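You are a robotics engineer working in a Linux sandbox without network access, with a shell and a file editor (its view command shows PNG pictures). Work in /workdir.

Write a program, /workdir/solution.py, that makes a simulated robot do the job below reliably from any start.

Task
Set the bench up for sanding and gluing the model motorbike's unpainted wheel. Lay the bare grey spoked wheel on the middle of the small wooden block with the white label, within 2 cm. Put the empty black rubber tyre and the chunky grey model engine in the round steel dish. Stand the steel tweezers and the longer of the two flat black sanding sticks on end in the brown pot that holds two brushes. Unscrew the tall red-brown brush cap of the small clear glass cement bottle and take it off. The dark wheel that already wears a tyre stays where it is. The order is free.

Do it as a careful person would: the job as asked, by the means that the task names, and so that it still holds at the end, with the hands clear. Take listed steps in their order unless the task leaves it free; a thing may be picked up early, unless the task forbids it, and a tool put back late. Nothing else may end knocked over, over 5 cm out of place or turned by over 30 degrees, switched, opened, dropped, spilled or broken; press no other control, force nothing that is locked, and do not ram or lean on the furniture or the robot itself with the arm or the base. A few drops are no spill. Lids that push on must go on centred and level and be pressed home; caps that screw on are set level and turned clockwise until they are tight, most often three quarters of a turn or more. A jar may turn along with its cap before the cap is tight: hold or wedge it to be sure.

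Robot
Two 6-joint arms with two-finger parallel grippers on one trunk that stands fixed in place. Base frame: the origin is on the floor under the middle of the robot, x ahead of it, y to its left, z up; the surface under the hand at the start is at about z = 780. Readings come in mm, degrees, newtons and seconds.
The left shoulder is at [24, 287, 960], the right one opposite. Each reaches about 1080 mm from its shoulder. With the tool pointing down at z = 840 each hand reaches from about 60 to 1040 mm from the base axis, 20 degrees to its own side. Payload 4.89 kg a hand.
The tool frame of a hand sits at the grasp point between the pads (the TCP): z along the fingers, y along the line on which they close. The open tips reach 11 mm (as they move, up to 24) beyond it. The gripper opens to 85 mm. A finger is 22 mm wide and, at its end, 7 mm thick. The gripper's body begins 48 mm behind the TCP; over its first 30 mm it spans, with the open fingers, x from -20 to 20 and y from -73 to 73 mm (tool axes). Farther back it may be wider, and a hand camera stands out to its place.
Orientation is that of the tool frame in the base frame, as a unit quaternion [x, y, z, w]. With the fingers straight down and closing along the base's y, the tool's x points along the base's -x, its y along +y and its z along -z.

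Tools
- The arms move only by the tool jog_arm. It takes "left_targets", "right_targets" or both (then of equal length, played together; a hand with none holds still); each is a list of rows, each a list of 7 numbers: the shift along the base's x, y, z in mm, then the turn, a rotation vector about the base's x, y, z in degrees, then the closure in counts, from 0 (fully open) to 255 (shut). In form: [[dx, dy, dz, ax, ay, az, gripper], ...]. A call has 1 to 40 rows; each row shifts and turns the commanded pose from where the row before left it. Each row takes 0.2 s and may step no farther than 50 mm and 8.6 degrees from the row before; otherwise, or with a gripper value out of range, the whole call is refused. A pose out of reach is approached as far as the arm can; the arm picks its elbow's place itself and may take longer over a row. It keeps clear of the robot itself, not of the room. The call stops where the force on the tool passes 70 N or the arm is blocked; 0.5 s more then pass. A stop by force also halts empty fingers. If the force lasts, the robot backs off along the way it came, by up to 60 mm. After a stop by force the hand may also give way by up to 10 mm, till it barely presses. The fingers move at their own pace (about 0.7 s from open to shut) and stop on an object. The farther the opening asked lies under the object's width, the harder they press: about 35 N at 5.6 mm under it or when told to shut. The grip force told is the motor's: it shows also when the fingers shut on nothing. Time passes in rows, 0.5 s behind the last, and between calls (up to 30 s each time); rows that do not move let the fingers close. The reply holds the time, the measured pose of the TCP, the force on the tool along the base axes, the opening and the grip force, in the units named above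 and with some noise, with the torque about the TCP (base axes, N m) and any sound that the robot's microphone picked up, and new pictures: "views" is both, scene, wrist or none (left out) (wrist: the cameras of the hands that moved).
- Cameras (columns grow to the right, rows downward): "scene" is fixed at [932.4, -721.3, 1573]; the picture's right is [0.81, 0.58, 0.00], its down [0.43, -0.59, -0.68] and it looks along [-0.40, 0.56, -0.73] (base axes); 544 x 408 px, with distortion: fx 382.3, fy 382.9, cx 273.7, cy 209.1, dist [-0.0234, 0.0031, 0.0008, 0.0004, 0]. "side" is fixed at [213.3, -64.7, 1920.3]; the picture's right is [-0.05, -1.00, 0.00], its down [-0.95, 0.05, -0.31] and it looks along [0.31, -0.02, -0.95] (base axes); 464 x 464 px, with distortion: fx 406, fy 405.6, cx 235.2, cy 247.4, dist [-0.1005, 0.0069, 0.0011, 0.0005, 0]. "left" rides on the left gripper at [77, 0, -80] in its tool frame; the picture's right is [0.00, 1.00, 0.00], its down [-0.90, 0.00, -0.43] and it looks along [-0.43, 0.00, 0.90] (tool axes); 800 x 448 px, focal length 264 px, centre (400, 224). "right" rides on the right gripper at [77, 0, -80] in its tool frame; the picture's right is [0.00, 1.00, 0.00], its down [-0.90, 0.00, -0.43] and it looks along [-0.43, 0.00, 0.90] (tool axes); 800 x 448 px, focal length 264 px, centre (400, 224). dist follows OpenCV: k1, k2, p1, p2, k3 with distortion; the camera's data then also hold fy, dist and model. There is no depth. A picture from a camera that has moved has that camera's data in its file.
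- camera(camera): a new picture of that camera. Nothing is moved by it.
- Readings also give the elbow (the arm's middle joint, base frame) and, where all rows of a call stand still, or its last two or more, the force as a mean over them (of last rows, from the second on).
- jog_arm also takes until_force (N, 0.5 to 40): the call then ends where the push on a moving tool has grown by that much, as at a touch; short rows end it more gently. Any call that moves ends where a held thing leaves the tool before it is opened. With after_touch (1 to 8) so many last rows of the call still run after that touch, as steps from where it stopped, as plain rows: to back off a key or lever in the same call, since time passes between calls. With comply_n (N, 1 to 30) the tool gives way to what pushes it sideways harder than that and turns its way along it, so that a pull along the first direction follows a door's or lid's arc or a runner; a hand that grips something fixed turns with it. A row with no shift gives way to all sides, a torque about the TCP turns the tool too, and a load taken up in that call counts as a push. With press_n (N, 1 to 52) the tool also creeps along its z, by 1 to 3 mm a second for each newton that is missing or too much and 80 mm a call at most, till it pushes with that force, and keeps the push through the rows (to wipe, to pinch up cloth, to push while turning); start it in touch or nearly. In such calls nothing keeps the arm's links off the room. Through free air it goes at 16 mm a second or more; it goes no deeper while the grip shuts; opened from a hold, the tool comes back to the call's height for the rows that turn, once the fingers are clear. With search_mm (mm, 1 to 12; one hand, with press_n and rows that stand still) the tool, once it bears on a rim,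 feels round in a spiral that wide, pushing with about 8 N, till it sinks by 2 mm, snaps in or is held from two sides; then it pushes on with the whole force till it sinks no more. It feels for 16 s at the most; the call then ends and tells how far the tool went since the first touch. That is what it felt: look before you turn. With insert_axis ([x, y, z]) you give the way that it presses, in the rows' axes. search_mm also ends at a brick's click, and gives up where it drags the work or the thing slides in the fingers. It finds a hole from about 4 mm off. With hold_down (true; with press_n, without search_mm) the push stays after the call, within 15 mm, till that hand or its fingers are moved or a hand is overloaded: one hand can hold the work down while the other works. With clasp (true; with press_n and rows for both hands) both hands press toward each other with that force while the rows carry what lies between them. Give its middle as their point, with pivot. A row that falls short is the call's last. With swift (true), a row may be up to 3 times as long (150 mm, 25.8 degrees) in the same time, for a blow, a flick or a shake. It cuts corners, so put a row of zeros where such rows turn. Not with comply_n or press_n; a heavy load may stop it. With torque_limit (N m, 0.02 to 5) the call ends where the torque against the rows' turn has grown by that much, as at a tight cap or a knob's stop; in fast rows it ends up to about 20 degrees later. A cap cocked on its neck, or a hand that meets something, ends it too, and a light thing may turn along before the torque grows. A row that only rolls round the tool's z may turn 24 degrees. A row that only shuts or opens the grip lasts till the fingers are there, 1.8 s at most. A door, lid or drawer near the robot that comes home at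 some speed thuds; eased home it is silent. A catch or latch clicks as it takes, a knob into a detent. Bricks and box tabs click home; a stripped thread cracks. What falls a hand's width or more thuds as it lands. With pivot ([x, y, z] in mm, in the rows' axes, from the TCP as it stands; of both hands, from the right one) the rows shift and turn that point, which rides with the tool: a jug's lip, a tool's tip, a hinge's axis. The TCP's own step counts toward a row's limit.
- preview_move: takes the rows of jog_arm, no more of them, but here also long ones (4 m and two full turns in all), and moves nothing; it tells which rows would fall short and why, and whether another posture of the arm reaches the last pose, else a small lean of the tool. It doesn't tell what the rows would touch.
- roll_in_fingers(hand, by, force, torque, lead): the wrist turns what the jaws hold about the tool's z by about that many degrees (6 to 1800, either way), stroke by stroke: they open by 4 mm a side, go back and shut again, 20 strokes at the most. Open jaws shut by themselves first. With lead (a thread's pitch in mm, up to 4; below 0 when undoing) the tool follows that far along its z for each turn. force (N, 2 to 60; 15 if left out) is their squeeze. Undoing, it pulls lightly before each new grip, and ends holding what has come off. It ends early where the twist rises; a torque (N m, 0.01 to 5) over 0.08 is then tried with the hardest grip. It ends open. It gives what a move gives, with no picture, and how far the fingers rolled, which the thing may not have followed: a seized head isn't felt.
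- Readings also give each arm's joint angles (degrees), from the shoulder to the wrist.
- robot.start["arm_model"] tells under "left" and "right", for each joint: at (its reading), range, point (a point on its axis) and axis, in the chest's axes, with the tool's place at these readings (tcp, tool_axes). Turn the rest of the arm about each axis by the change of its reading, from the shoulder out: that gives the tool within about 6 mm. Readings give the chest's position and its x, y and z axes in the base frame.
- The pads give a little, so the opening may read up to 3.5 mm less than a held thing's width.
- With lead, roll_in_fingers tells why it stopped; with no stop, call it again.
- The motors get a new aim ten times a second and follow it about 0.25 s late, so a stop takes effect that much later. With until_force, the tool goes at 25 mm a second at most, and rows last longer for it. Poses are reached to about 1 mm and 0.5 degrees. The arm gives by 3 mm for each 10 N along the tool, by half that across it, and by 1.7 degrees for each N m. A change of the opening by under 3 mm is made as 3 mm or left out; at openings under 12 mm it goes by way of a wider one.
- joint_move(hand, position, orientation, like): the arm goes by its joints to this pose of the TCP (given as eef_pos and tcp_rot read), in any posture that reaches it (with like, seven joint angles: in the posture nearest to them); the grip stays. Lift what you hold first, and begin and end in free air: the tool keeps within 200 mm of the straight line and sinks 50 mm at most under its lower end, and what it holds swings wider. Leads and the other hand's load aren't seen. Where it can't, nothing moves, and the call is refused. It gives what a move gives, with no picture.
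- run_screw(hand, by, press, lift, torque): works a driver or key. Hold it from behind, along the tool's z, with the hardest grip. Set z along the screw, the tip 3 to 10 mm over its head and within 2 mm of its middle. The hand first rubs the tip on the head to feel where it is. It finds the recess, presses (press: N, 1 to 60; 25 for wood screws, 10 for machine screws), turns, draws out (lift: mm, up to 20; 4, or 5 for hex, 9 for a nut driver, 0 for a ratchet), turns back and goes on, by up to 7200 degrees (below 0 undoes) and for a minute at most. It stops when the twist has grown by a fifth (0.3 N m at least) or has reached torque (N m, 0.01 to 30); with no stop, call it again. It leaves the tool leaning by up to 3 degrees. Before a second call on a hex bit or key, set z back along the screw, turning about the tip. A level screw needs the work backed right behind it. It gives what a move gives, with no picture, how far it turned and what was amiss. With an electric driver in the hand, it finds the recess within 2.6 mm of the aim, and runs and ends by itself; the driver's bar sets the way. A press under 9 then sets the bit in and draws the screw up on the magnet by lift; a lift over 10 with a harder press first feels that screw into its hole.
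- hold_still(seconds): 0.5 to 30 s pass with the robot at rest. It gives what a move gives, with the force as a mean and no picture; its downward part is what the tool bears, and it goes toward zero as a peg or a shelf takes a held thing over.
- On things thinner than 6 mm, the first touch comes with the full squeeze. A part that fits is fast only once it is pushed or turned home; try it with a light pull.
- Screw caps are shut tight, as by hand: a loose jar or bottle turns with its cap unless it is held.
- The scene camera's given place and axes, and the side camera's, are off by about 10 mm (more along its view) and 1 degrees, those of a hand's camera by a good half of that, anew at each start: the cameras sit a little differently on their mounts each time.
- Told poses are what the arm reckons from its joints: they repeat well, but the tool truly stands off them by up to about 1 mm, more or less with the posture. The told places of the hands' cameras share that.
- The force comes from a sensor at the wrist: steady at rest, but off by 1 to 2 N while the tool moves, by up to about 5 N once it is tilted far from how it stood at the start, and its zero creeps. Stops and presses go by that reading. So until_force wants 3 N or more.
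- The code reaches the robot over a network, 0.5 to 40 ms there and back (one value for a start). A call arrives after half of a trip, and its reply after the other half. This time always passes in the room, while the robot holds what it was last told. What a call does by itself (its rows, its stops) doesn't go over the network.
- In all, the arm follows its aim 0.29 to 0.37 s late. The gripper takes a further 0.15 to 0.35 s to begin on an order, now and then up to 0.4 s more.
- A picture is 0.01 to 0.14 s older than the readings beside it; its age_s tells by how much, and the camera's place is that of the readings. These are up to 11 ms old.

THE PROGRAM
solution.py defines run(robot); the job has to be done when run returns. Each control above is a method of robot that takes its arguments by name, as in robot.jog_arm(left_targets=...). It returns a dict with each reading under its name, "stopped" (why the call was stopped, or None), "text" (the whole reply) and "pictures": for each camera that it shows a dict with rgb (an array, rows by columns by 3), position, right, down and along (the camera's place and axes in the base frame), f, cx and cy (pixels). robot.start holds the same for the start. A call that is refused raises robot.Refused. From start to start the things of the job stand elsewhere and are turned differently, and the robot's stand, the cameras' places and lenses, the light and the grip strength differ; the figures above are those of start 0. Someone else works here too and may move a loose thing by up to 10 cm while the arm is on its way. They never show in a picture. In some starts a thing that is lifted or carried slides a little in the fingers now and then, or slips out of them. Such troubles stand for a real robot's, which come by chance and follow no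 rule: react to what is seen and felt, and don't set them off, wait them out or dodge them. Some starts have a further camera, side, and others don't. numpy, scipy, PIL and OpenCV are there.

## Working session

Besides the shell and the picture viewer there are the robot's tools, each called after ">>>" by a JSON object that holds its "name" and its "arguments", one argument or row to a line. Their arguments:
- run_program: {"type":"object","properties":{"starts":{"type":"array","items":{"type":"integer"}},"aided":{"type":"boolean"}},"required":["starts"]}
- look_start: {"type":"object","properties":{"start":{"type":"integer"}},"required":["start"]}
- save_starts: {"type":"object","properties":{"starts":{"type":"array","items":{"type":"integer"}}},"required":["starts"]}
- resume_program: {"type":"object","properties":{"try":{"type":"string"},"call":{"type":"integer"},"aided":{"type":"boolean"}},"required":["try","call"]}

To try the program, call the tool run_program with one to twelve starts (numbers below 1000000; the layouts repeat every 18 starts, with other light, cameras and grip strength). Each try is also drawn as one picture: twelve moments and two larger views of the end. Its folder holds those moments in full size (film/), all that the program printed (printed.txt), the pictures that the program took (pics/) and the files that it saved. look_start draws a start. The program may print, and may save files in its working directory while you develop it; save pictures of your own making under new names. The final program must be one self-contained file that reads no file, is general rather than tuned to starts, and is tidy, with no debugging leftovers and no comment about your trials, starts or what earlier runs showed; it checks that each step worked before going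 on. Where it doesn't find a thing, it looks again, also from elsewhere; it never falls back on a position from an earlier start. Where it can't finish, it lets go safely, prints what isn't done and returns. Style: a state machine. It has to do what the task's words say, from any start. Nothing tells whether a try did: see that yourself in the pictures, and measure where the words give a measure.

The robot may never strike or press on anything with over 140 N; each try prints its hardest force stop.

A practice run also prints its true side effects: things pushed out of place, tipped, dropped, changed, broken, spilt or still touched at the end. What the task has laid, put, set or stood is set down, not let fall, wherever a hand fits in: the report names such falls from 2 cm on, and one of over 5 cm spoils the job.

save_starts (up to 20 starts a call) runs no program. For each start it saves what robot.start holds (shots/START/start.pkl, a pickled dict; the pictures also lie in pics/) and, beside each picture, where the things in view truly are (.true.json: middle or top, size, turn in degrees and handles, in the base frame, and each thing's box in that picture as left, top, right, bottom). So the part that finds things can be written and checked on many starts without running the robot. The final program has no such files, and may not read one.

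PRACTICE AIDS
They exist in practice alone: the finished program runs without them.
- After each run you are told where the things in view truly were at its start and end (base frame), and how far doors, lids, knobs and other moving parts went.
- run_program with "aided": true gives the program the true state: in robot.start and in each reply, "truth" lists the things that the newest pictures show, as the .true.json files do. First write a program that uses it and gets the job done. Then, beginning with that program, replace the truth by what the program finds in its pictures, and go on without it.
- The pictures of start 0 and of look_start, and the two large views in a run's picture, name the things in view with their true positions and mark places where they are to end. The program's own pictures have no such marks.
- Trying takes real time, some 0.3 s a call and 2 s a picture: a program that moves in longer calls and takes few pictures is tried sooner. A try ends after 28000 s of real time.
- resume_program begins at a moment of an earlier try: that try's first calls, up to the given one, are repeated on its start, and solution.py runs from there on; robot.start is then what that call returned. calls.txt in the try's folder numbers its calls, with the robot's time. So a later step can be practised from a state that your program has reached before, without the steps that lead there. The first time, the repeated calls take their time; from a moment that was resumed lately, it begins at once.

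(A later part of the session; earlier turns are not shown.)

```bash
cd /workdir && cat src/25_find.py src/30_rig.py
```

```text
# ---------------------------------------------------------------------------- finding things

LIGHTER, REDDER, YELLOWER = (0.2, 0, 0), (0, 0.15, -0.2), (0, -0.15, 0.4)      # weights on the three tones


@dataclass
class Mark:
    """A part of a thing's looks, as pairs of points in its own frame, with z from its foot.

    Without a cue it is an edge, and each second point lies just along it from the first.
    With a cue, each first point shows more of that tone than the second."""
    first: np.ndarray
    second: np.ndarray
    cue: tuple = None


def ring(radius, z, parts=4):
    """A level circle in parts, running anticlockwise."""
    angles = np.linspace(0, 360, parts * max(int(radius / 2.5), 4), endpoint=False)
    return [Mark(radius * heading(a) + [0, 0, z], radius * heading(a) + heading(a + 90) + [0, 0, z]) for a in np.split(angles, parts)]


def edge(start, end, parts=1):
    """A straight edge in parts."""
    along = np.subtract(end, start)
    length = np.linalg.norm(along)
    count = parts * int(np.ceil(length / 3 / parts))
    points = start + along * ((np.arange(count) + 0.5) / count)[:, None]
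    return [Mark(p, p + along / length) for p in np.split(points, parts)]


def frame(x, y, z, parts=(1, 1)):
    """The four edges of a level rectangle between two values of x and two of y, running anticlockwise."""
    corners = [(x[0], y[0], z), (x[1], y[0], z), (x[1], y[1], z), (x[0], y[1], z)]
    return [mark for k in range(4) for mark in edge(corners[k], corners[(k + 1) % 4], parts[k % 2])]


def step(cue, edges, more, less):
    """Differences of tone across edges, between two places given as (to the right of the edge, above it)."""
    def beside(mark, right, up):
        return mark.first + right * np.cross(mark.second - mark.first, [0, 0, 1]) + [0, 0, up]
    return [Mark(beside(mark, *more), beside(mark, *less), cue) for mark in edges]


def in_room(poses, points):
    """Points of a thing's own frame in the room, for each of its poses (x, y, z, turn)."""
    poses = np.asarray(poses, float)[..., None, :]
    ahead = heading(poses[..., 3])
    x, y, z = np.asarray(points, float).T
    return poses[..., :3] + np.stack([x * ahead[..., 0] - y * ahead[..., 1], x * ahead[..., 1] + y * ahead[..., 0], z + ahead[..., 2]], -1)


class Shape:
    """What a kind of thing looks like from above, and the room it takes.

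    body: upright cylinders (x, y, radius, height) that hold it;
    outline: the marks that are searched for; turns: the turns in which they are tried;
    detail: further marks, which tell how a round outline is turned;
    blank: marks that the thing must not show; least: the score from which it counts as seen;
    fade: how much less it may score in poor light or on clutter."""

    def __init__(self, name, body, outline, turns=(0,), detail=(), blank=(), least=0.45, fade=0.05):
        self.name, self.outline, self.blank, self.turns = name, outline, blank, turns
        self.least, self.faint = least, least - fade
        self.body = np.array(body, float)
        self.height = self.body[0, 3]
        self.turnable = len(turns) > 1 or bool(detail)
        marks = [*outline, *detail, *blank]
        sizes = np.array([len(mark.first) for mark in marks])
        self.wanted = len(outline) + len(detail)
        self.first, self.second = np.vstack([m.first for m in marks]), np.vstack([m.second for m in marks])
        self.cues = np.repeat([m.cue or (0, 0, 0) for m in marks], sizes, 0)
        self.means = np.repeat(np.eye(len(marks)) / sizes, sizes, 0)


def flanks(*corners):
    """The two long edges of a bar, in parts between its corners on the left."""
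    left = np.array(corners, float)
    right = left * [1, -1, 1]
    return [mark for k in range(len(left) - 1) for mark in edge(right[k], right[k + 1]) + edge(left[k + 1], left[k])]


def sides(length, widths, z, cuts):
    """The flanks of a level bar whose half width changes evenly, in parts between cuts along it."""
    return flanks(*[(x, np.interp(x, [-length / 2, length / 2], widths), z) for x in cuts])


def leaning_tyre(angle):
    """The tyre with one side on the ground and the other propped up."""
    def tip(points):
        return Rotation.from_rotvec([0, -angle, 0], degrees=True).apply(points - [0, 0, 6.5]) + [0, 0, 6 + 26 * np.sin(np.radians(angle))]
    return Shape("tyre", TYRE.body, [Mark(tip(mark.first), tip(mark.second)) for mark in TYRE.outline if not mark.cue],
                 turns=range(0, 360, 20), least=0.33)


WHEEL = Shape("wheel", [(0, 0, 28, 15)],
              ring(27.8, 8) + ring(20, 12) + step(LIGHTER, ring(20, 12), (4, 0), (-4, -4)),
              blank=step(YELLOWER, ring(3, 13, 1), (0, 0), (21, 0)) + step(LIGHTER, ring(3, 13, 1), (0, 0), (21, 0)), least=0.46)
TYRE = Shape("tyre", [(0, 0, 31, 13)],
             ring(31.1, 7) + ring(21.2, 12) + step(LIGHTER, ring(25, 11), (-18, -11), (0, 0))
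             + step(LIGHTER, ring(27, 10, 2), (8, -5), (0, 0)), blank=ring(4.5, 13, 1), least=0.5)
ENGINE = Shape("engine", [(2, -2, 19, 26), (-19, 3, 15, 24)], ring(13, 21.5) + ring(5, 21.5, 1),
               detail=edge((-15, 11, 20), (-18, -10, 20)) + edge((-20, 11, 20), (-23, -10, 20)) + edge((15.5, 8, 16), (15.5, -20, 16))
               + step(LIGHTER, edge((-13.5, 8, 21), (-15, -2, 21)), (-5, 0), (0, 0))
               + step(LIGHTER, edge((-13.5, 8, 21), (-15, -2, 21)), (4.5, 0), (0, 0))
               + step(LIGHTER, edge((14.5, 4, 19), (14.5, -8, 19)), (5, 2), (0, 0))
               + step(LIGHTER, edge((-24, 11, 17), (-24, 1, 17)), (-16, 4), (0, 0)))
TWEEZERS = Shape("tweezers", [(x, 0, 8, 8) for x in range(-48, 49, 12)],
                 sides(104, (0.6, 6.3), 5.5, (-52, -42, -10, 20, 42, 51))
                 + step(LIGHTER, sides(104, (0.6, 6.3), 5, (-52, -42, 0, 42)), (14, -4), (0, 0)), turns=range(0, 360, 3),
                 blank=sides(104, (0.6, 6.8), 5, (55, 66)) + edge((-66, 0, 6), (-55, 0, 6)) + edge((30, 0, 5), (55, 0, 5))
                 + step(LIGHTER, edge((-64, 0, 4), (-55, 0, 4)), (10, 0), (0, 0)) + step(LIGHTER, edge((-55, 0, 4), (-64, 0, 4)), (10, 0), (0, 0)),
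                 least=0.5, fade=0.11)
FLAT_TWEEZERS = Shape("tweezers", TWEEZERS.body,
                      flanks((-51, 3.2, 2), (-40, 3.5, 3), (-15, 4.1, 5.5), (10, 4.6, 8), (25, 3.9, 9.4), (38, 2.3, 10.6), (48, 0.9, 11.6))
                      + edge((-52, 2, 2), (-52, -2, 2)) + edge((4, 2, 7.4), (4, -2, 7.4)) + edge((14, 2, 8.4), (14, -2, 8.4)),
                      turns=range(0, 360, 3),
                      blank=flanks((-66, 3, 2), (-56, 3, 2)) + flanks((46, 4.6, 11), (62, 4.6, 11)) + edge((-45, 0, 2.5), (-12, 0, 5.8)), least=0.4)
STICK = Shape("sanding stick", [(x, 0, 12, 4) for x in range(-56, 57, 14)],
              sides(134, (10.8, 10.8), 4.5, (-66, -54, -18, 18, 54, 66))
              + edge((67, -9, 4), (67, 9, 4)) + edge((-67, 9, 4), (-67, -9, 4))
              + step(LIGHTER, edge((50, -9.5, 4), (66, -8, 4), 2), (0, 0), (-9, 0)) + step(LIGHTER, edge((62, -6, 4), (62, -10, 4)), (0, 0), (35, 0))
              + step(LIGHTER, sides(134, (10.8, 10.8), 4, (-60, 45)), (7, -2), (-5, 0)), turns=range(0, 360, 3),
              blank=sides(134, (10.8, 10.8), 4, (70, 82)) + sides(134, (10.8, 10.8), 4, (-82, -70)) + edge((-50, 0, 4), (50, 0, 4)),
              least=0.37, fade=0.1)
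BOTTLE = Shape("cement bottle", [(0, 0, 21, 59)], ring(12, 57) + step(REDDER, ring(12, 57), (-5, 0), (7, 0)))
BLOCK = Shape("wooden block", [(x, y, 33, 17) for x in (-24, 24) for y in (-44, 0, 44)],
              frame((-49.5, 49.5), (-69.5, 69.5), 15) + frame((-35, 35), (-65, -37), 15), turns=range(0, 360, 3), least=0.5)
DISH = Shape("steel dish", [(0, 0, 56, 42)], ring(54.5, 41.5, 8), least=0.4)
POT = Shape("brush pot", [(0, 0, 41, 86), (35, 0, 22, 108), (56, 0, 20, 129)], ring(36.5, 84) + ring(39.5, 84),
            detail=edge((8, 11, 55), (56, 11, 115)) + edge((8, -11, 55), (56, -11, 115)), least=0.29)
SHAPES = (WHEEL, TYRE, ENGINE, TWEEZERS, STICK, BOTTLE, BLOCK, DISH, POT)
FALLEN = {TWEEZERS: [FLAT_TWEEZERS]}        # how things look once they have been knocked over


@dataclass
class Spot:
    """Where a thing is: the middle of its foot, its turn, and how well the pictures bear that out."""
    at: np.ndarray
    turn: float
    score: float = 0.0
    look: Shape = None          # the shape that was matched
    close: bool = False         # whether it has just been looked at closely

    @property
    def pose(self):
        return np.array([*self.at, self.turn])

    def point(self, x, y, z):
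        return in_room(self.pose, [[x, y, z]])[0]

    def distance(self, place):
        return float(np.linalg.norm(self.at[:2] - place[:2]))


def edge_along(view, first, second):
    """How plainly a view shows edges that run from some of its pixels to others (-1 to 1)."""
    du, dv = np.moveaxis(second - first, -1, 0)
    edges = pick(view.edges, first)
    return (edges[..., 0] * (dv * dv - du * du) - edges[..., 1] * 2 * du * dv) / (du * du + dv * dv + 1e-9)


def showing(views, shape, poses):
    """For each pose of a shape and each of its marks: how plainly the views show it (-1 to 1), and how much they see of it."""
    poses = np.atleast_2d(poses)
    points, partners = in_room(poses, shape.first), in_room(poses, shape.second)
    total = seen = 0
    for view in views:
        first, second = view.project(points), view.project(partners)
        across = np.tanh(np.sum((pick(view.tone, first) - pick(view.tone, second)) * shape.cues, -1))
        weight = pick(view.free, first) * pick(view.free, second) * view.facing(poses[:, :3])[:, None]
        total, seen = total + np.where(shape.cues.any(1), across, edge_along(view, first, second)) * weight, seen + weight
    return (total @ shape.means) / (seen @ shape.means + 0.1), seen @ shape.means


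def match(views, shape, poses):
    """How well the views bear out each pose of a shape; a mark that is missing weighs more than one that is plain."""
    wanted, unwanted = np.hsplit(showing(views, shape, poses)[0], [shape.wanted])
    return wanted.mean(1) - 0.5 * wanted.std(1) - 0.3 * np.sum(np.maximum(unwanted, 0) ** 2, 1)


def fit(views, shape, spot, heights, sizes=(2.0, 1.0, 0.4)):
    """The best match near a spot, with its foot between two heights."""
    views = [v for v in views if v.facing(spot.at) > 0]
    if not views:
        return Spot(spot.at, spot.turn, 0.0, shape)
    pose = spot.pose
    for size in sizes:
        if shape.turnable and len(shape.turns) == 1 and size > 0.5:
            tries = pose + np.arange(0, 360, 6)[:, None] * [0, 0, 0, 1]
            pose = tries[np.argmax(match(views, shape, tries))]
        ways = [[*heading(pose[3]), 0], [*heading(pose[3] + 90), 0], [0, 0, 1.5, 0], [0, 0, 0, shape.turnable * 0.8]]
        moves = size * np.vstack([np.zeros(4), *[k * np.array(ways) for k in (-1, 1, -2.5, 2.5)]])
        for _ in range(6):
            tries = pose + moves
            tries[:, 2] = np.clip(tries[:, 2], *heights)
            best = np.argmax(match(views, shape, tries))
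            pose = tries[best]
            if best == 0:
                break
    return Spot(pose[:3], wrap(pose[3]), float(match(views, shape, pose)[0]), shape)


def shuffle(views, shape, spot):
    """The best of many poses around a spot, and end for end: an oblong thing also matches on the wrong edges."""
    if len(shape.turns) == 1:
        return spot
    tries = np.array([[*spot.point(x, y, 0), spot.turn + turn + flip] for x, y, turn, flip
                      in itertools.product((-5, 0, 5), np.arange(-4.5, 5, 1.5), np.arange(-6, 7, 1.5), (0, 180))])
    pose = tries[np.argmax(match([view for view in views if view.facing(spot.at) > 0] or views, shape, tries))]
    return Spot(pose[:3], pose[3])


def best_first(spots):
    return sorted(spots, key=lambda spot: -spot.score)


def layer_of(z):
    return 4 * round(z / 4)


class Scan:
    """Views laid over one another on a grid, height by height."""

    def __init__(self, views, grid):
        self.views, self.grid, self.layers = views, grid, {}

    @cached_property
    def inks(self):
        return {view: ink(view.rgb) for view in self.views}

    def covers(self, z):
        """For each view that sees some of the grid at a height: the view, that part, its cells and their weights."""
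        for view in self.views:
            part, cells = self.grid.crop(view.eye, WIDEST_SLANT * (view.eye[2] - z))
            if part.rows > 8 and part.cols > 8:
                yield view, part, cells, cv2.erode(view.weight(part, z), np.ones((3, 3), np.uint8))[..., None]

    def heights(self):
        """For each cell the height at which the views' grain agrees best; NaN where fewer than three see it."""
        levels, costs = np.arange(BENCH - 2, BENCH + 49, 2.5), []
        grains, fewest = {view: grain(view.tone) for view in self.views}, np.inf
        for z in levels:
            sums = np.zeros((self.grid.rows, self.grid.cols, 4), np.float32)
            for view, part, cells, weight in self.covers(z):
                flat = view.flatten(grains[view], part, z)
                sums[cells] += np.dstack([np.ones_like(weight), flat[..., 0] ** 2 + flat[..., 1] ** 2, flat]) * (weight > 0)
            count, power, first, second = cv2.split(sums)
            agreement = (first ** 2 + second ** 2 - power) / np.maximum(count * (count - 1), 1)
            cost = np.where(count > 2, 0.7 * power / np.maximum(count, 1) - agreement, 0)
            costs.append(cv2.GaussianBlur(cost, (0, 0), 3.2 / self.grid.cell) + 0.05 * (z > MAT + 3))
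            fewest = np.minimum(fewest, count) if z < BENCH + 35 else fewest
        return np.where(fewest > 2, ndimage.median_filter(levels[np.argmin(costs, 0)], 5), np.nan)

    def layer(self, z):
        """What the views agree on at a height: the two components of the edges, and how each tone stands out."""
        if z not in self.layers:
            total = np.zeros((self.grid.rows, self.grid.cols, 5), np.float32)
            weights = np.full_like(total[..., :1], 0.15)
            for view, part, cells, weight in self.covers(z):
                total[cells] += np.dstack([edge_field(view.flatten(view.tone, part, z)), view.flatten(self.inks[view], part, z)]) * weight
                weights[cells] += weight
            mean = total / weights
            mean[..., :2] -= 0.7 * cv2.GaussianBlur(mean[..., :2], (0, 0), 6 / self.grid.cell)
            self.layers[z] = mean
        return self.layers[z]

    def litter(self):
        """The cells in which something stands out from the surface by its colour, however flat it is."""
        return np.linalg.norm(cv2.GaussianBlur(self.layer(layer_of(MAT + 1))[..., 2:], (0, 0), 1.2 / self.grid.cell), axis=-1) > 6.5

    def search(self, shape, foot, count):
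        """The places where the outline of a shape fits best, found by correlation."""
        size = (self.grid.rows, self.grid.cols)
        best, turns = np.full((2, *size), -1.0, np.float32)
        marks = [(mark, 1.0) for mark in shape.outline] + [(mark, -0.7) for mark in shape.blank]
        spectra = {}
        for turn in shape.turns:
            kernels = {}
            for mark, sign in marks:
                first, second = (in_room([0, 0, 0, turn], p)[:, :2] for p in (mark.first, mark.second))
                dv, du = (second - first).T
                terms = [(mark.cue, first, 0.5), (mark.cue, second, -0.5)] if mark.cue else [(0, first, dv * dv - du * du), (1, first, -2 * du * dv)]
                for kind, points, weights in terms:
                    kernel = kernels.setdefault((layer_of(foot + mark.first[0, 2]), kind), np.zeros(size, np.float32))
                    np.add.at(kernel, tuple(-np.round(points / self.grid.cell).astype(int).T), sign * weights / len(points))
            for z, kind in kernels.keys() - spectra.keys():
                layer = self.layer(z)
                spectra[z, kind] = fft.rfft2(layer[..., kind] if kind in (0, 1) else np.tanh(layer[..., 2:] @ np.float32(kind)))
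            score = fft.irfft2(sum(spectra[key] * fft.rfft2(kernel) for key, kernel in kernels.items()), size)
            turns[score > best] = turn
            best = np.maximum(best, score)
        rows, cols = np.nonzero(best == ndimage.maximum_filter(best, int(20 / self.grid.cell)))
        order = np.argsort(-best[rows, cols])[:count]
        return [Spot(np.array([*self.grid.place(r, c), foot]), float(turns[r, c])) for r, c in zip(rows[order], cols[order])]

    def find(self, shape, foot, leeway, count):
        """The likeliest spots of a thing whose foot is near a height, the best first."""
        views, heights = self.views, (foot - leeway, foot + leeway)
        rough = best_first(fit(views, shape, spot, heights, (2.0,)) for spot in self.search(shape, foot, 5 * count))
        return best_first(fit(views, shape, shuffle(views, shape, spot), heights) for spot in rough[:count])


# ---------------------------------------------------------------------------- moving

# Room that the arms keep out of, as boxes (low corner, high corner).
FIXTURES = np.array([
    [[900, -2000, 1190], [2000, 2000, 2000]],       # the shelf
    [[1120, -2000, 0], [2000, 2000, 2000]],         # the wall
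    [[-200, -50, 0], [50, 50, 2000]],               # the robot's mast
    [[-200, -600, 0], [175, 600, 800]],             # the robot's mounting plate
], float)
LAMP_CORNER = np.array([690.0, 420.0, 1175.0])      # until it is seen, the lamp may hang anywhere beyond this
LAMP_RADIUS = 85.0
CLEAR = 6.0             # the margin that is kept on the way
BENCH_GRID = Grid(120.0, -700.0, 201, 281, 5.0)


class Setback(Exception):
    """A step did not work; the state machine decides what follows."""


class NoWay(Setback):
    """A pose can't be reached; nothing has moved."""


class Moved(Setback):
    """A thing is not where it was seen a moment ago."""


class Lost(Moved):
    """A thing is nowhere near where it was expected."""

    def __init__(self, shape):
        super().__init__(f"the {shape.name} is not to be seen")
        self.shape = shape


class Relief:
    """How high things stand on the bench, for keeping hands and loads clear of them."""

    def __init__(self, height):
        self.height, self.cache = height, {}

    def gap(self, centres, radii):
        """Height of each ball above the lowest place where it could rest."""
        gaps = np.empty(centres.shape[:-1])
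        sizes = np.ceil(radii / 5) * 5
        for size in np.unique(sizes):
            if size not in self.cache:
                span = np.arange(-size, size + 1, BENCH_GRID.cell)
                depth = size ** 2 - span[:, None] ** 2 - span ** 2
                self.cache[size] = ndimage.grey_dilation(self.height, footprint=depth >= 0, structure=np.sqrt(np.abs(depth)))
            part = centres[..., sizes == size, :]
            gaps[..., sizes == size] = part[..., 2] - BENCH_GRID.sample(self.cache[size], part) + size - radii[sizes == size]
        return gaps


class Rig:
    """The robot: checked routes, moves, readings and pictures."""

    def __init__(self, robot):
        self.robot, self.reply = robot, robot.start
        self.left, self.right = Arm("left", robot.start), Arm("right", robot.start)
        self.mounts = {}
        self.lamp = LAMP_CORNER
        self.relief = Relief(np.full((BENCH_GRID.rows, BENCH_GRID.cols), BENCH + 135))

    def other(self, arm):
        return self.left if arm is self.right else self.right

    def reading(self, arm, name):
        return np.array(self.reply[f"{arm.name}_{name}"], float)

    def gaps(self, arm, poses, opening=None, other_pose=None, other_opening=None):
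        """Three margins for each pose: of the arm to its joint limits, the room, itself and the other arm;
        of the hand to the things on the bench; and of the fingers and their load to these."""
        slack, centres, radii = arm.posture(poses, opening)
        outside = np.maximum(FIXTURES[:, 0] - centres[:, :, None], centres[:, :, None] - FIXTURES[:, 1])
        room = np.minimum(np.linalg.norm(np.maximum(outside, 0), axis=-1).min(-1),
                          np.linalg.norm(np.maximum(self.lamp - centres, 0), axis=-1) - LAMP_RADIUS) - radii
        own = np.linalg.norm(centres[:, :-16, None] - centres[:, None, -13:], axis=-1) - radii[:-16, None] - radii[-13:]
        own[:, :13] -= 16       # the robot keeps its gripper this much farther from its forearm
        other = self.other(arm)
        _, balls, sizes = other.posture(other.pose if other_pose is None else other_pose, other_opening)
        apart = np.linalg.norm(centres[:, :, None] - balls[0], axis=-1) - radii[:, None] - sizes
        apart[:, :4, :4] = np.inf
        apart[:, :, -5:] -= 35  # and its arm this much farther from the other upper arm
        floor = self.relief.gap(centres, radii)
        tips = np.r_[:4, len(hand_balls(0)) + np.arange(len(arm.load))]
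        return np.array([np.min([slack, room.min(1) + 5, own.min((1, 2)), apart.min((1, 2)), floor[:, -16:].min(1) - 8], 0),
                         np.delete(floor, tips, 1).min(1), floor[:, tips].min(1)])

    def routes(self, arm, start, goal):
        """Clear ways (up, across, down) between two poses as lists of corner poses, the straightest and lowest first."""
        ends, lifts = (start, np.array(goal, float)), np.arange(0, 300, 10)
        columns = [self.gaps(arm, [raised(end, by) for by in lifts])[0] for end in ends]
        margin = min(CLEAR, columns[0][0] - 1, columns[1][0] - 1)
        ceilings = [end[2] + lifts[np.cumprod(column >= margin).sum() - 1] for end, column in zip(ends, columns)]
        detours = [None] + [(x, y * arm.inward) for x, y in ((560, -150), (480, 50), (620, -350), (680, 0))]
        for detour, level in itertools.product(detours if columns[1][0] > 0 else [], (0, 10, 20, 35, 50, 75, 110, 150, 200, 260)):
            level += min(end[2] for end in ends)
            corners = [raised(end, np.clip(level, end[2], ceiling) - end[2]) for end, ceiling in zip(ends, ceilings)] + [ends[1]]
            if detour:
                middle = (corners[0] + corners[1]) / 2
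                corners.insert(1, np.array([*detour, max(level, middle[2]), middle[3], 0.0]))
            legs = [between(a, b, 15, 6) for a, b in zip([start] + corners, corners)]
            gaps = self.gaps(arm, np.vstack(legs))
            if gaps[0].min() >= margin and gaps[1:, len(legs[0]) - 1:-len(legs[-1])].min() >= CLEAR:
                yield corners

    def above(self, arm, pose, least=0.0):
        """The lowest pose over the given one at which the hand and its load are clear of the bench."""
        poses = np.array([raised(pose, by) for by in np.arange(least, 200, 5)])
        return poses[np.argmax(self.gaps(arm, poses)[1:].min(0) >= CLEAR)]

    @staticmethod
    def rows(arm, poses):
        """The rows that take a hand through poses, as an argument of jog_arm."""
        closure = int(round(255 * (1 - arm.opening / FULL_OPEN)))
        places, axes = np.vstack([arm.pose, poses])[:, :3], np.concatenate([[arm.axes], tool_axes(poses)])
        turns = Rotation.from_matrix(axes[1:] @ axes[:-1].transpose(0, 2, 1)).as_rotvec(degrees=True)
        return {arm.name + "_targets": [[*row, closure] for row in np.hstack([np.diff(places, axis=0), turns]).round(4).tolist()]}

    def follow(self, arm, poses, opening=None, **options):
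        """Plays one row for each pose. Returns why the move stopped, or None."""
        arm.opening = arm.opening if opening is None else float(np.clip(opening, 0, FULL_OPEN))
        for first in range(0, len(poses), 40):
            part = np.array(poses[first:first + 40], float)
            self.reply = self.robot.jog_arm(**self.rows(arm, part), **options)
            arm.pose, arm.axes = part[-1], tool_axes(part[-1])
            if self.reply["stopped"] or np.linalg.norm(self.reading(arm, "eef_pos") - arm.pose[:3]) > 12 or "out of reach" in self.reply["text"]:
                arm.adopt(self.reply)
                return self.reply["stopped"] or "the arm fell short"
        return None

    def move(self, arm, corners, step=45.0):
        """Moves through corner poses and insists on arriving."""
        corners = [arm.pose] + list(corners)
        poses = []
        for a, b in zip(corners, corners[1:]):
            if np.abs(b - a).max() > 0.01:
                leg = between(a, b, step)
                poses += [*leg, b] if len(leg) > 1 else [b]
        why = self.follow(arm, poses + [corners[-1]])
        if why:
            raise Setback(f"the {arm.name} hand was stopped: {why}")

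    def travel(self, arm, goal):
        """Goes to a pose by the first clear way that the robot itself expects to manage."""
        by_rest = (out + back for back in itertools.islice(self.routes(arm, arm.rest, goal), 3)
                   for out in itertools.islice(self.routes(arm, arm.pose, arm.rest), 3))
        for corners in itertools.chain(itertools.islice(self.routes(arm, arm.pose, goal), 15), by_rest):
            poses = np.vstack([between(a, b, 120, 25) for a, b in zip([arm.pose] + corners, corners)])
            if "fall short" not in self.robot.preview_move(**self.rows(arm, poses[:40]))["text"]:
                return self.move(arm, corners, 30.0 if len(arm.load) else 45.0)
        raise NoWay(f"there is no clear way for the {arm.name} hand")

    def rise(self, arm):
        """Takes a hand straight up until it is clear of the bench."""
        self.move(arm, [self.above(arm, arm.pose)], 15)

    def park(self, arm):
        """Takes a hand out to its own side, clear of the work."""
        if np.abs(arm.pose - arm.rest).max() > 5:
            self.travel(arm, arm.rest)

    def feel(self, arm, goal, force=4.0):
        """Creeps towards a pose until something resists. Returns the distance left, or None if nothing did."""
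        why = self.follow(arm, [*between(arm.pose, goal, 4.0), goal], until_force=force)
        if why and "as was asked" not in why:
            raise Setback(f"the {arm.name} hand was stopped: {why}")
        return float(np.linalg.norm(arm.pose[:3] - goal[:3])) if why else None

    def grip(self, arm, opening):
        """Drives the fingers and returns the opening that they come to."""
        self.follow(arm, [arm.pose], opening)
        return float(self.reading(arm, "opening"))

    def gripping(self, arm, widths):
        """Whether the fingers press on something between two widths."""
        return widths[0] <= self.reading(arm, "opening") <= widths[1] and self.reading(arm, "grip_force") > 2.5

    def holding(self, arm, widths):
        """Whether a hand that has lifted a thing still has it."""
        return len(arm.load) > 0 and self.gripping(arm, widths)

    def let_go(self, arm, wider, back=45.0):
        """Opens the fingers and draws them back."""
        self.grip(arm, self.reading(arm, "opening") + wider)
        arm.load = NO_LOAD
        self.move(arm, [drawn_back(arm.pose, back)], 10)

    def put_down(self, arm):
        """Lowers what a hand holds until it rests on whatever is under it, and lets it go."""
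        self.feel(arm, raised(arm.pose, BENCH - arm.pose[2]), 3.5)
        self.let_go(arm, 12)

    def look(self, arm):
        picture = self.robot.camera(camera=arm.name)["pictures"][arm.name]
        pose, opening = arm.measured(self.reply), float(self.reading(arm, "opening"))
        hulls = [pose[:3] + hull @ tool_axes(pose).T for hull in finger_hulls(opening)]
        balls = []
        for each in (arm, self.other(arm)):
            _, centres, radii = each.posture(each.pose)
            balls.append(np.column_stack([centres[0], radii * 1.15]))
        return View(picture, arm.name, hulls, np.vstack([balls[0][len(hand_balls(0)):], balls[1]]), self.mounts.get(arm.name))
```

```bash
cd /workdir && cat src/40_bench.py src/50_cargo.py
```

```text
# ---------------------------------------------------------------------------- knowing the bench

# Poses of the left hand from which the bench is surveyed; the right hand mirrors them.
SURVEY = np.array([(470, 350, 1020, 20, -20), (340, 170, 1020, -20, -15), (480, 60, 1020, -40, 0), (560, 180, 1000, 50, 0),
                   (640, 120, 1000, -60, -20), (730, 110, 990, 35, -5), (770, 20, 980, -15, 10),
                   (800, 130, 985, -80, -10), (800, 60, 985, 80, -10)], float)
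LAMP_SURVEY = np.array([(640, 120, 1090, 30, 85), (600, 220, 1100, 30, 85), (480, 300, 1090, 30, 85)], float)
SURVEY_GRID = Grid(200.0, -600.0, 450, 600, 2.0)
MOST_LOOKS = 14         # close looks after which the search for a thing starts afresh
UNSEEN = BENCH + 60     # how high things are taken to stand where no picture tells
BLOCK_TOP, DISH_FLOOR, POT_FLOOR = 16.0, 14.0, 9.0                      # heights over their feet
LEDGES = {BLOCK: (BLOCK_TOP,), DISH: (DISH_FLOOR, 41.0), POT: (85.0,)}  # on which a stray thing may come to lie


def find_lamp(views):
    """The middle of the lamp's head, just behind the brightest patch that all views agree on; or None."""
    places = np.moveaxis(np.mgrid[600:1000:6, 340:800:6, 1100:1240:6], 0, -1).astype(float)
    glow = []
    for view in views:
        light = view.rgb.mean(2)
        stand_out = (cv2.GaussianBlur(light, (0, 0), 10) - cv2.GaussianBlur(light, (0, 0), 35)) * view.free
        glow.append(pick(stand_out, view.project(places).reshape(len(places), -1, 2)).reshape(places.shape[:-1]))
    glow = np.min(glow, 0)
    return places[glow > 0.85 * glow.max()].mean(0) + [-12, 15, 15] if glow.max() > 25 else None


class Bench:
    """Where the things are, and the looking that finds it out."""

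    def __init__(self, rig):
        self.rig = rig
        self.heights = np.full((BENCH_GRID.rows, BENCH_GRID.cols), UNSEEN)
        self.leads = {shape: [] for shape in SHAPES}    # places where a thing may be
        self.spots = {}                                 # where each thing was last seen
        self.doubted = {}                               # where a glance last failed to confirm a thing
        self.handled = set()                            # things that have been touched, and so may have fallen
        self.sought = set()                             # things that have not been plain to see
        self.origins = {}                               # where each thing was first lifted from
        self.first_views, self.cover = [], None         # the bench as it was found, and how well each cell was seen
        self.placed = {}                                # for each cargo that has been set down, the side of its goal
        self.scan = None                                # the latest close look

    @staticmethod
    def under(place, radius):
        return np.linalg.norm(BENCH_GRID.points() - place[:2], axis=-1) < radius

    def footprint(self, shape):
        """The cells under a thing and just around it."""
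        return np.any([self.under(self.spots[shape].point(x, y, 0), radius + 7) for x, y, radius, _ in shape.body], 0)

    def shape_relief(self, without=None):
        """Gives the rig the measured heights with the known things on them, less one that is to be taken."""
        height = self.heights.copy()
        if without:
            cells = self.footprint(without)
            height[cells] = np.minimum(height[cells], self.spots[without].at[2])
        cylinders = [(spot.point(x, y, top), radius + 1) for shape, spot in self.spots.items() if shape is not without
                     for x, y, radius, top in shape.body]
        for cargo, side in self.placed.items():
            out, radius, top = cargo.heap
            cylinders.append((self.spots[cargo.goal].at + out * heading(side) + [0, 0, top], radius))
        for top, radius in cylinders:
            cells = self.under(top, radius)
            height[cells] = np.maximum(height[cells], top[2])
        self.rig.relief = Relief(height)

    def remove(self, shape):
        """Forgets a thing's place once it has been lifted from there."""
        cells, place = self.footprint(shape), self.spots.pop(shape).at
        self.heights[cells] = np.minimum(self.heights[cells], place[2])
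        self.leads[shape] = []
        self.origins.setdefault(shape, place)
        self.shape_relief()

    def measure(self, scan):
        measured = scan.heights()
        top = ndimage.maximum_filter(np.where(scan.litter(), np.fmax(measured, MAT) + 2.5, np.nan_to_num(measured)), 2)
        seen = np.pad(ndimage.binary_erosion(~np.isnan(measured), iterations=3)[1:-1, 1:-1], 1)
        known = scan.grid.sample(seen.astype(float), BENCH_GRID.points()) > 0.99
        self.heights[known] = scan.grid.sample(top, BENCH_GRID.points())[known]

    def credit(self, shape, spot):
        """The score of a sighting. Once a thing has been lifted, what lay elsewhere from the start is something else."""
        score = spot.score + shape.least - spot.look.least
        if shape not in self.origins or spot.distance(self.origins[shape]) < 60:
            return score
        before = fit(self.first_views, spot.look, spot, spot.at[2] + np.array([-1, 1]), (1.0, 0.4)).score
        return score - max(before - 0.15, 0) if BENCH_GRID.sample(self.cover, spot.at) > 0.8 else 0.0

    def sightings(self, scan, shape):
        """The likeliest spots of a thing in a scan, the best first. One that has been handled may lie on others."""
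        found = scan.find(shape, MAT - 1, 4, 8)
        if shape in self.handled:
            fallen = FALLEN.get(shape, [])
            found += [spot for look in fallen for spot in scan.find(look, MAT - 1, 4, 4)]
            found += [spot for look in [shape, *fallen] for spot in scan.find(look, MAT + 8, 5, 2)]
            for goal, ledges in LEDGES.items():
                foot = self.spots[goal].at
                near = Scan(scan.views, Grid.around(foot, 143.5, 1.5))
                for ledge, look in itertools.product(ledges if scan.grid.holds(foot) else [], fallen or [shape]):
                    found += [spot for spot in near.find(look, foot[2] + ledge, 4, 2) if spot.distance(foot) < 70]
        return best_first(replace(spot, score=self.credit(shape, spot)) for spot in found)

    def views_from(self, arm, poses):
        """Pictures from those of some poses that a hand can get to."""
        views = []
        self.rig.park(self.rig.other(arm))
        for pose in poses:
            with suppress(NoWay):
                self.rig.travel(arm, pose)
                views.append(self.rig.look(arm))
        return views

    def survey_with(self, arm, aside):
        """Views of one side of the bench. They also tell how the camera sits, and more are taken till they agree."""
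        views = []
        for shift in aside + np.array([0, -30, 30]):
            views += self.views_from(arm, (SURVEY + [0, shift, 0, shift / 2, 0]) * [1, -arm.inward, 1, -arm.inward, 1])
            mount = adjust(views, np.zeros(6), (1, 6))
            if mount is not None:
                self.rig.mounts.setdefault(arm.name, mount)
                for view in views:
                    view.mask_robot(13)
                break
        return views

    def survey(self, shapes, aside=0.0):
        """Looks over the whole bench with both hands, and notes where the given things may be."""
        rig = self.rig
        views = self.survey_with(rig.left, aside)
        if rig.lamp is LAMP_CORNER:
            upward = self.views_from(rig.left, LAMP_SURVEY)
            lamp = find_lamp(upward) if len(upward) > 1 else None
            rig.lamp = LAMP_CORNER if lamp is None else lamp
        scan = Scan(views + self.survey_with(rig.right, aside), SURVEY_GRID)
        self.measure(scan)
        if not self.first_views:
            self.first_views, self.cover = scan.views, sum(view.weight(BENCH_GRID, MAT) for view in scan.views)
        for shape in shapes:
            self.leads[shape] = self.sightings(scan, shape)
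            if shape not in self.handled:
                self.spots[shape] = self.leads[shape][0]
        self.shape_relief()

    def search(self, shape, aside):
        """Surveys the bench anew for a lost thing. From now on a faint sighting will do, if there is no better one."""
        glimpses = self.glimpsed(shape)
        self.survey([shape], aside)
        self.leads[shape] += [replace(spot, close=False) for spot in glimpses]
        self.sought.add(shape)

    def glimpsed(self, shape):
        """The places where a close look has shown something faintly like a thing."""
        return [lead for lead in self.leads[shape] if lead.close and lead.score >= shape.faint]

    def viewpoints(self, point):
        """A hand, and four poses around a point from which it sees the point well; the best choices first."""
        rig = self.rig
        first, second = sorted((rig.left, rig.right), key=lambda arm: np.linalg.norm(arm.pose[:2] - point[:2]) - 2000 * len(arm.load))
        bother = {first: 0, second: 200 if len(first.load) else 22}
        options = itertools.product(bother, (190, 230, 160, 280), (0, -15, 15, -30, -42), range(-180, 181, 20))
        for arm, height, tilt, turn in sorted(options, key=lambda o: bother[o[0]] + abs(o[1] - 190) / 2 + abs(o[2]) + abs(o[3]) / 5):
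            yaw, back = bearing(point[:2] - arm.base[:2]) + turn, height * np.tan(np.radians(tilt + 13))
            eyes = [point + [0, 0, height] - heading(yaw) * (back + a) + heading(yaw + 90) * b for a, b in ((50, 0), (0, 70), (-50, 0), (0, -70))]
            poses = np.array([pose_with(eye, CAMERA_IN_TOOL, yaw, tilt) for eye in eyes])
            if rig.gaps(arm, poses, other_pose=rig.other(arm).rest).min() > CLEAR + 2:
                yield arm, poses

    def inspect(self, point):
        """Looks closely at a point from all sides, and tells whether that could be done."""
        for arm, poses in itertools.islice(self.viewpoints(point), 3):
            views = self.views_from(arm, poses)
            if len(views) > 2:
                self.scan = Scan(views, Grid.around(point, 161.5, 1.5))
                self.measure(self.scan)
                self.shape_relief()
                return True
        return False

    def suspect(self, shape, place):
        """Notes that a thing was near a place, but may have been moved or have rolled away from it."""
        place = np.array([*place[:2], MAT])
        around = [Spot(place + 130 * heading(angle), 0.0, shape.least) for angle in range(0, 360, 90)]
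        others = [Spot(lead.at, lead.turn, min(lead.score, shape.least - 0.01)) for lead in self.leads[shape] if lead.distance(place) > 140]
        self.leads[shape] = [Spot(place, 0.0, 1.0), *around, *others]

    def locate(self, shape):
        """Follows up the leads of a thing until one that has been seen closely beats all others."""
        least, visited = shape.faint if shape in self.sought else shape.least, []
        while True:
            leads = best_first(lead for lead in self.leads[shape] if BENCH_GRID.sample(self.cover, lead.at) > 0.5)
            seen = [lead for lead in leads if lead.close]
            hints = [lead for lead in leads if not lead.close and lead.score >= shape.least - 0.15
                     and len(visited) < MOST_LOOKS and all(lead.distance(place) > 60 for place in visited)]
            self.leads[shape] = seen + hints
            if seen and seen[0].score >= max(least, hints[0].score + 0.06 if hints else 0):
                self.spots[shape] = seen[0]
                self.shape_relief()
                return seen[0]
            if not hints:
                raise Lost(shape)
            visited.append(hints[0].at)
            if self.inspect(hints[0].point(0, 0, shape.height * 0.8)):
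                self.note(shape, hints[0].at)

    def note(self, shape, centre):
        """Takes what the latest close look shows of a thing in place of the leads near its centre."""
        found = self.sightings(self.scan, shape)
        for spot in found:
            spot.close = spot.distance(centre) < 60
        kept = [lead for lead in self.leads[shape] if lead.distance(centre) > 90 or lead.close]
        self.leads[shape] = kept + [spot for spot in found if spot.score >= shape.faint - 0.03]

    def confirm(self, arm, shape, hover):
        """Takes a hand to where it sees a thing from near a hover pose, and insists that the thing has stayed put."""
        rig, spot = self.rig, self.spots[shape]
        look = spot.look
        point, yaw, tilt = spot.point(0, 0, shape.height), hover[3], np.clip(hover[4], -35, 20)
        eye = point + 115 * ([0, 0, 1] - heading(yaw) * np.tan(np.radians(min(tilt + 22, 25))))
        sights = [rig.above(arm, pose) for pose in (pose_with(eye, CAMERA_IN_TOOL, yaw, tilt), raised(hover, 30), hover)]
        rig.travel(arm, sights[np.argmax(rig.gaps(arm, sights)[0] > 2)])
        view = rig.look(arm)
        seen = fit([view], look, spot, spot.at[2] + np.array([-1.5, 1.5]), (0.5, 0.4))
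        plain, visible = (values[0, :look.wanted] for values in showing([view], look, seen.pose))
        stayed = seen.distance(spot.at) < 6.5 and plain.sum() / (np.sum(visible / (visible + 0.1)) + 0.5) > look.least - 0.05
        found_again = shape in self.doubted and self.doubted[shape].distance(spot.at) < 4
        if not stayed and not found_again:
            self.doubted[shape] = spot
            self.suspect(shape, spot.at)
            raise Moved(f"the {shape.name} is no longer where it was")

    def has_arrived(self, cargo):
        """Tells from the latest close look, which was of its goal, whether a thing is in its place."""
        seen, goal = self.sightings(self.scan, cargo.shape)[0], self.spots[cargo.goal]
        if cargo.in_place(seen, goal, self.scan.views):
            return True
        self.suspect(cargo.shape, (seen if seen.score > cargo.shape.least else goal).at)
        self.placed.pop(cargo, None)
        return False

    def revisit(self, shape):
        """Looks closely at a thing once more."""
        self.suspect(shape, self.spots[shape].at)
        return self.locate(shape)


# ---------------------------------------------------------------------------- ways to take and to set down

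def pad_point(width, tilt, depth):
    """The middle of that part of a pad which lies within a depth of its lowest point: in the tool frame, and its height."""
    x, z = np.meshgrid(np.linspace(-11, 11, 45), tip_reach(width) - np.linspace(0, 37, 75))
    height = -x * np.sin(np.radians(tilt)) - z * np.cos(np.radians(tilt))
    height -= height.min()
    low = height <= depth
    return np.array([x[low].mean(), 0.0, z[low].mean()]), height[low].mean()


@dataclass
class Grasp:
    """A way to hold a thing: the hand's pose, and how the thing then lies in the tool frame."""
    arm: Arm
    pose: np.ndarray
    spot: Spot
    contact: np.ndarray     # where the pads bear on it, in the tool frame
    droop: float = 0.0      # how far it has swung about that point since
    rolled: bool = False    # whether it has come to lie between the pads by its thin side

    def in_tool(self, x, y, z):
        point = tool_axes(self.pose).T @ (self.spot.point(x, y, z) - self.pose[:3])
        return self.contact + Rotation.from_rotvec([0, -self.droop, 0], degrees=True).apply(point - self.contact)


@dataclass
class Seat:
    """A way to set a thing down: the hand's pose, where that puts the thing from the middle of its goal, and a merit."""
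    pose: np.ndarray
    offset: np.ndarray
    merit: float = 0.0


class Cargo:
    """A thing that has to go into or onto another."""
    shape = goal = None
    width = gape = 0.0              # the opening that holds it, and the opening on the way to it
    widths = ()                     # between which openings it counts as held
    tips = depth = 0.0              # how far the fingertips stay above the ground, and how far the pads reach up the thing
    tilts = (0, 15, -15, 28)
    rests = (-9.0, 9.0)             # between which heights over its seat it may come to rest
    release = 9.0                   # how far the fingers open to let go
    heap = ()                       # the room it takes at its goal: distance from the middle, radius, height

    def holds(self, spot):
        """Places between the pads (x, y in the thing's frame), each with a yaw of the hand."""
        raise NotImplementedError

    def seats(self, grasp, goal, taken):
        """The ways to set the thing down, given the sides of the goal (as bearings) that are taken."""
        raise NotImplementedError

    def grasps(self, arm, spot):
        for tilt in self.tilts:
            contact, height = pad_point(self.width, tilt, self.depth)
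            for (x, y), yaw in self.holds(spot):
                point = spot.point(x, y, self.tips + height)
                for unwrapped in arm.yaws(yaw, point):
                    yield Grasp(arm, pose_with(point, contact, unwrapped, tilt), spot, contact)

    def drawback(self, grasp):
        """How much a grasp is worse than the best kind."""
        return abs(grasp.pose[4] - self.tilts[0]) / 3

    def seize(self, rig, arm):
        """Shuts the fingers bit by bit till they press lightly; a thin thing is only held by shutting them right up."""
        for opening in np.arange(self.width + 4, self.widths[0] - 7, -3.2):
            rig.grip(arm, opening if opening > 12 else 0)
            if rig.reading(arm, "grip_force") > 10:
                break

    def balls(self, grasp):
        """The held thing as balls in the tool frame that reach no lower than its foot."""
        radii = np.minimum(self.shape.body[:, 2], 24)
        return np.array([[*grasp.in_tool(x, y, min(radius, top * 0.9)), radius] for (x, y, _, top), radius in zip(self.shape.body, radii)])

    def droop(self, bench, grasp, hover):
        """How far the held thing has swung in the fingers; that matters to a long one only."""
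        return grasp.droop

    def inside(self, spot, goal):
        return spot.distance(goal.at) < 40 and spot.at[2] < goal.at[2] + self.goal.height - 8

    def in_place(self, seen, goal, views):
        """Whether the thing, let go at its goal, is in it: it is not seen lying beside it or across its rim."""
        return seen.score < self.shape.least or self.inside(seen, goal)


class Wheel(Cargo):
    shape, goal, heap = WHEEL, BLOCK, (0, 30, 32)
    width, widths, gape, tips, depth = 56, (52.5, 59.5), 69, 3, 11

    def holds(self, spot):
        return [((0, 0), yaw) for yaw in range(0, 360, 15)]

    def seats(self, grasp, goal, taken):
        return [Seat(pose_with(goal.point(0, 0, BLOCK_TOP), grasp.in_tool(0, 0, 0), yaw, grasp.pose[4]), np.zeros(3)) for yaw in range(0, 360, 20)]

    def in_place(self, seen, goal, views):
        return seen.score > self.shape.least and seen.distance(goal.at) < 12


class Engine(Cargo):
    """Held across its crankcase, and laid to one side of the dish's floor."""
    shape, goal, heap = ENGINE, DISH, (14, 30, 42)
    width, widths, gape, tips, depth = 28, (23.5, 32.5), 46, 9, 13

    def holds(self, spot):
        return [((0, 0), spot.turn + turn) for turn in (0, 180)]

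    def seats(self, grasp, goal, taken):
        return [Seat(pose_with(goal.point(0, 0, DISH_FLOOR) + 14 * heading(side), grasp.in_tool(-6, 0, 0), side + turn, grasp.pose[4]), 14 * heading(side))
                for side in range(0, 360, 20) for turn in (-90, 90)]


class Tyre(Cargo):
    """Squeezed gently from outside, where it can't catch on a finger. It tips between the pads as it comes to lean on the engine."""
    shape, goal, heap = TYRE, DISH, (0, 40, 62)
    width, widths, gape, tips, depth = 47, (43, 51), 72, 0, 11
    rests, release = (-9.0, 34.0), 21.0

    def holds(self, spot):
        return [((0, 0), yaw) for yaw in range(0, 360, 10)]

    def seize(self, rig, arm):
        """The fingertips swing down as they squash it, so the hand rises between two grips."""
        rig.grip(arm, self.width + 9)
        rig.move(arm, [drawn_back(arm.pose, 2.5)])
        rig.grip(arm, self.width)

    def seats(self, grasp, goal, taken):
        sides = [(taken[0] + 180 + off, -abs(off) / 3) for off in (0, -15, 15, -30, 30)] if taken else [(side, 0) for side in range(0, 360, 20)]
        out = 7.0 if taken else 1.0
        return [Seat(pose_with(goal.point(0, 0, DISH_FLOOR) + out * heading(side), grasp.in_tool(0, 0, 0), side + turn, grasp.pose[4]), out * heading(side), merit)
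                for side, merit in sides for turn in (0, 180)]

    def in_place(self, seen, goal, views):
        if seen.score > self.shape.least:
            return self.inside(seen, goal)
        floor, shifts = goal.point(0, 0, DISH_FLOOR), range(-16, 17, 4)
        for shape in map(leaning_tyre, (33, 20, 48)):
            poses = np.array([[*(floor + [x, y, 0]), turn] for x, y, turn in itertools.product(shifts, shifts, shape.turns)])
            spots = [Spot(pose[:3], pose[3]) for pose in poses[np.argsort(-match(views, shape, poses))[:3]]]
            if max(fit(views, shape, spot, floor[2] + np.array([-4, 8])).score for spot in spots) > shape.least:
                return True
        return False


class LongTool(Cargo):
    """Held near one end by a slanting hand, turned upright, and stood beside the brushes, leaning a little outwards."""
    goal = POT
    length = inset = 0.0
    skews = ()              # how far it may be turned off the pot's wall
    rests, release = (-5.5, 18.0), 10.0
    places = ((0, 22, 0), (0, 18, -3), (0, 26, -5), (-8, 21, -5), (8, 21, -5), (0, 14, -6))     # along the brushes, beside them, merit
    lean = 6.0

    def holds(self, spot):
        return [((end * (self.length / 2 - self.inset), 0), spot.turn + turn) for end in (-1, 1) for turn in (0, 180)]

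    def foot(self, grasp):
        """The free end, in the tool frame."""
        return max((grasp.in_tool(end * self.length / 2, 0, 2) for end in (-1, 1)), key=np.linalg.norm)

    def grasps(self, arm, spot):
        return (grasp for grasp in super().grasps(arm, spot) if self.foot(grasp)[2] > grasp.contact[2])

    def seats(self, grasp, goal, taken):
        foot = self.foot(grasp)
        upright = np.degrees(np.arctan2(*(foot - grasp.contact)[::2]))
        seats = []
        for sign, (x, y, merit), skew, turn in itertools.product((-1, 1), self.places, self.skews, (0, 180)):
            side, place = goal.turn + 90 * sign, goal.point(x, sign * y, POT_FLOOR)
            crowded = any(abs(wrap(side - other)) < 60 for other in taken)
            pose = pose_with(place, foot, side + skew + turn + 90 * grasp.rolled, upright + (self.lean if turn else -self.lean))
            seats.append(Seat(pose, place - goal.at, merit - abs(skew) / 8 - 12 * crowded))
        return seats


class Tweezers(LongTool):
    shape, skews, heap = TWEEZERS, (0, -25, 25, -50, 50), (36, 30, 113)
    length, inset, width, widths, gape, tips, depth = 105, 14, 5, (1.2, 9), 18, 1.6, 6
    tilts = (-30, -20, -40, 30)

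    def drawback(self, grasp):
        """The joined end gives the firmer hold, unless they lie flat: then only the points stand high enough."""
        by_points = np.linalg.norm(grasp.in_tool(self.length / 2, 0, 0)) < self.length / 2
        return super().drawback(grasp) + 15 * (by_points != (grasp.spot.look is FLAT_TWEEZERS))


class Stick(LongTool):
    shape, skews, heap = STICK, (0, -20, 20), (36, 38, 143)
    length, inset, width, widths, gape, tips, depth = 135, 20, 21.5, (1.2, 24.5), 33, 1.0, 3.5
    tilts = (-30, -20, -40)

    def droop(self, bench, grasp, hover):
        """Follows the stick's edges in the hand's pictures: the farther it has swung, the sooner they end.

        The pictures are taken high over the pot, where its dark mouth is not behind the stick."""
        views = [] if grasp.rolled else bench.views_from(grasp.arm, [raised(hover, 90), raised(hover, 50)])
        if not views:
            return grasp.droop
        pose = grasp.arm.measured(bench.rig.reply)

        def pixels(points):
            return views[-1].project(pose[:3] + points @ tool_axes(pose).T)

        shares = np.arange(0.3, 1.6, 0.005)
        axis = grasp.contact + (self.foot(grasp) - grasp.contact) * shares[:, None]
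        shifts = np.array([near + (far - near) * shares for near in np.arange(-3, 3.1, 0.5) for far in near + np.arange(-5, 5.1, 0.5)])
        support = 0
        for side in (-self.width / 2, self.width / 2):
            lines = pixels(axis + (side + shifts)[..., None] * [0, 1, 0])
            edges = np.mean([edge_along(view, lines[:, :-1], lines[:, 1:]) for view in views], 0)
            support = support + np.cumsum(edges - 0.35, 1).max(0)
        angles = np.arange(-12, 25, 0.5)
        feet = pixels(np.array([self.foot(replace(grasp, droop=angle)) for angle in angles]))
        scores = np.interp(-feet[:, 1], -pixels(axis)[1:, 1], support) - 0.3 * np.abs(angles)
        return angles[np.argmax(scores)] if scores.max() > 40 else grasp.droop


def ease(rig, arm, poses, opening, weights):
    """How comfortable each pose is; minus infinity where the arm can't take it.

    The weights tell how much it matters that the hand, and the fingertips, are clear of things on the bench."""
    free, hand, tips = rig.gaps(arm, poses, opening, rig.other(arm).rest)
    turned = np.abs(np.asarray(poses)[:, 3] - [bearing(pose[:2] - arm.base[:2]) for pose in poses])
    merit = np.minimum(free, 25) / 3 + weights[0] * np.minimum(hand, 5) + weights[1] * np.minimum(tips, 0) - turned / 40
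    return np.where((free > 3) & (hand > -8), merit, -np.inf)


def underfoot(rig, poses, cargo):
    """For each pose, how far things on the bench stand up into the way of the fingertips."""
    corners = [(x, side * (cargo.gape / 2 + y), tip_reach(cargo.width)) for x in (-12, -4, 4, 12) for side in (-1, 1) for y in (-2, 3, 8)]
    points = poses[:, None, :3] + np.einsum("nij,kj->nki", tool_axes(poses), corners)
    return np.maximum(BENCH_GRID.sample(rig.relief.height, points) - points[..., 2], 0).max(1)


def choose_seat(rig, cargo, grasp, goal, taken, refused=()):
    """The best way to set a held thing down, unlike those that were refused before; or None."""
    arm = grasp.arm
    seats = [replace(seat, pose=np.r_[seat.pose[:3], yaw, seat.pose[4]]) for seat in cargo.seats(grasp, goal, taken)
             for yaw in arm.yaws(seat.pose[3], seat.pose)]
    if not seats:
        return None
    poses, offsets = np.array([seat.pose for seat in seats]), np.array([seat.offset for seat in seats])
    merits = np.minimum(ease(rig, arm, poses, cargo.width, (1, 0)), ease(rig, arm, raised(poses, cargo.goal.height + 25), cargo.width, (0, 0)) + 3)
    merits += [seat.merit - abs(seat.pose[3] - grasp.pose[3]) / 60 for seat in seats]
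    for seat in refused:
        merits -= 2 * (np.abs(poses[:, 3] - seat.pose[3]) < 12) + 4 * (np.linalg.norm(offsets - seat.offset, axis=1) < 3)
    load, arm.load = arm.load, cargo.balls(grasp)
    hovers = ((k, rig.above(arm, poses[k], 20)) for k in np.argsort(-merits)[:30] if np.isfinite(merits[k]))
    best = next((k for k, hover in hovers if np.isfinite(ease(rig, arm, [hover], cargo.width, (0, 0))[0])), None)
    arm.load = load
    return None if best is None else replace(seats[best], merit=merits[best])


def choose_grasp(rig, cargo, spot, goal, taken, failed):
    """The best grasp from which the thing can be set down as well, unlike those that have failed; or None."""
    best, best_merit = None, -np.inf
    for arm in (rig.left, rig.right):
        grasps = list(cargo.grasps(arm, spot))
        poses = np.array([grasp.pose for grasp in grasps])
        merits = np.minimum(ease(rig, arm, poses, cargo.gape, (1, 1.5)), ease(rig, arm, raised(poses, 50), cargo.gape, (0, 0)) + 5)
        merits -= [cargo.drawback(grasp) for grasp in grasps] + 2 * underfoot(rig, poses, cargo)
        for grasp in failed:
            alike = (np.abs(wrap(poses[:, 3] - grasp.pose[3], 180)) < 25) & (np.linalg.norm(poses[:, :2] - grasp.pose[:2], axis=1) < 15)
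            merits -= alike * (6 + 4 * (grasp.arm is arm) + 4 * (np.abs(poses[:, 3:] - grasp.pose[3:]).max(1) < 5))
        for k in np.argsort(-merits):
            if merits[k] + 10 < best_merit or not np.isfinite(merits[k]):
                break
            seat = choose_seat(rig, cargo, grasps[k], goal, taken)
            if seat and merits[k] + seat.merit > best_merit:
                best, best_merit = grasps[k], merits[k] + seat.merit
    return best
```

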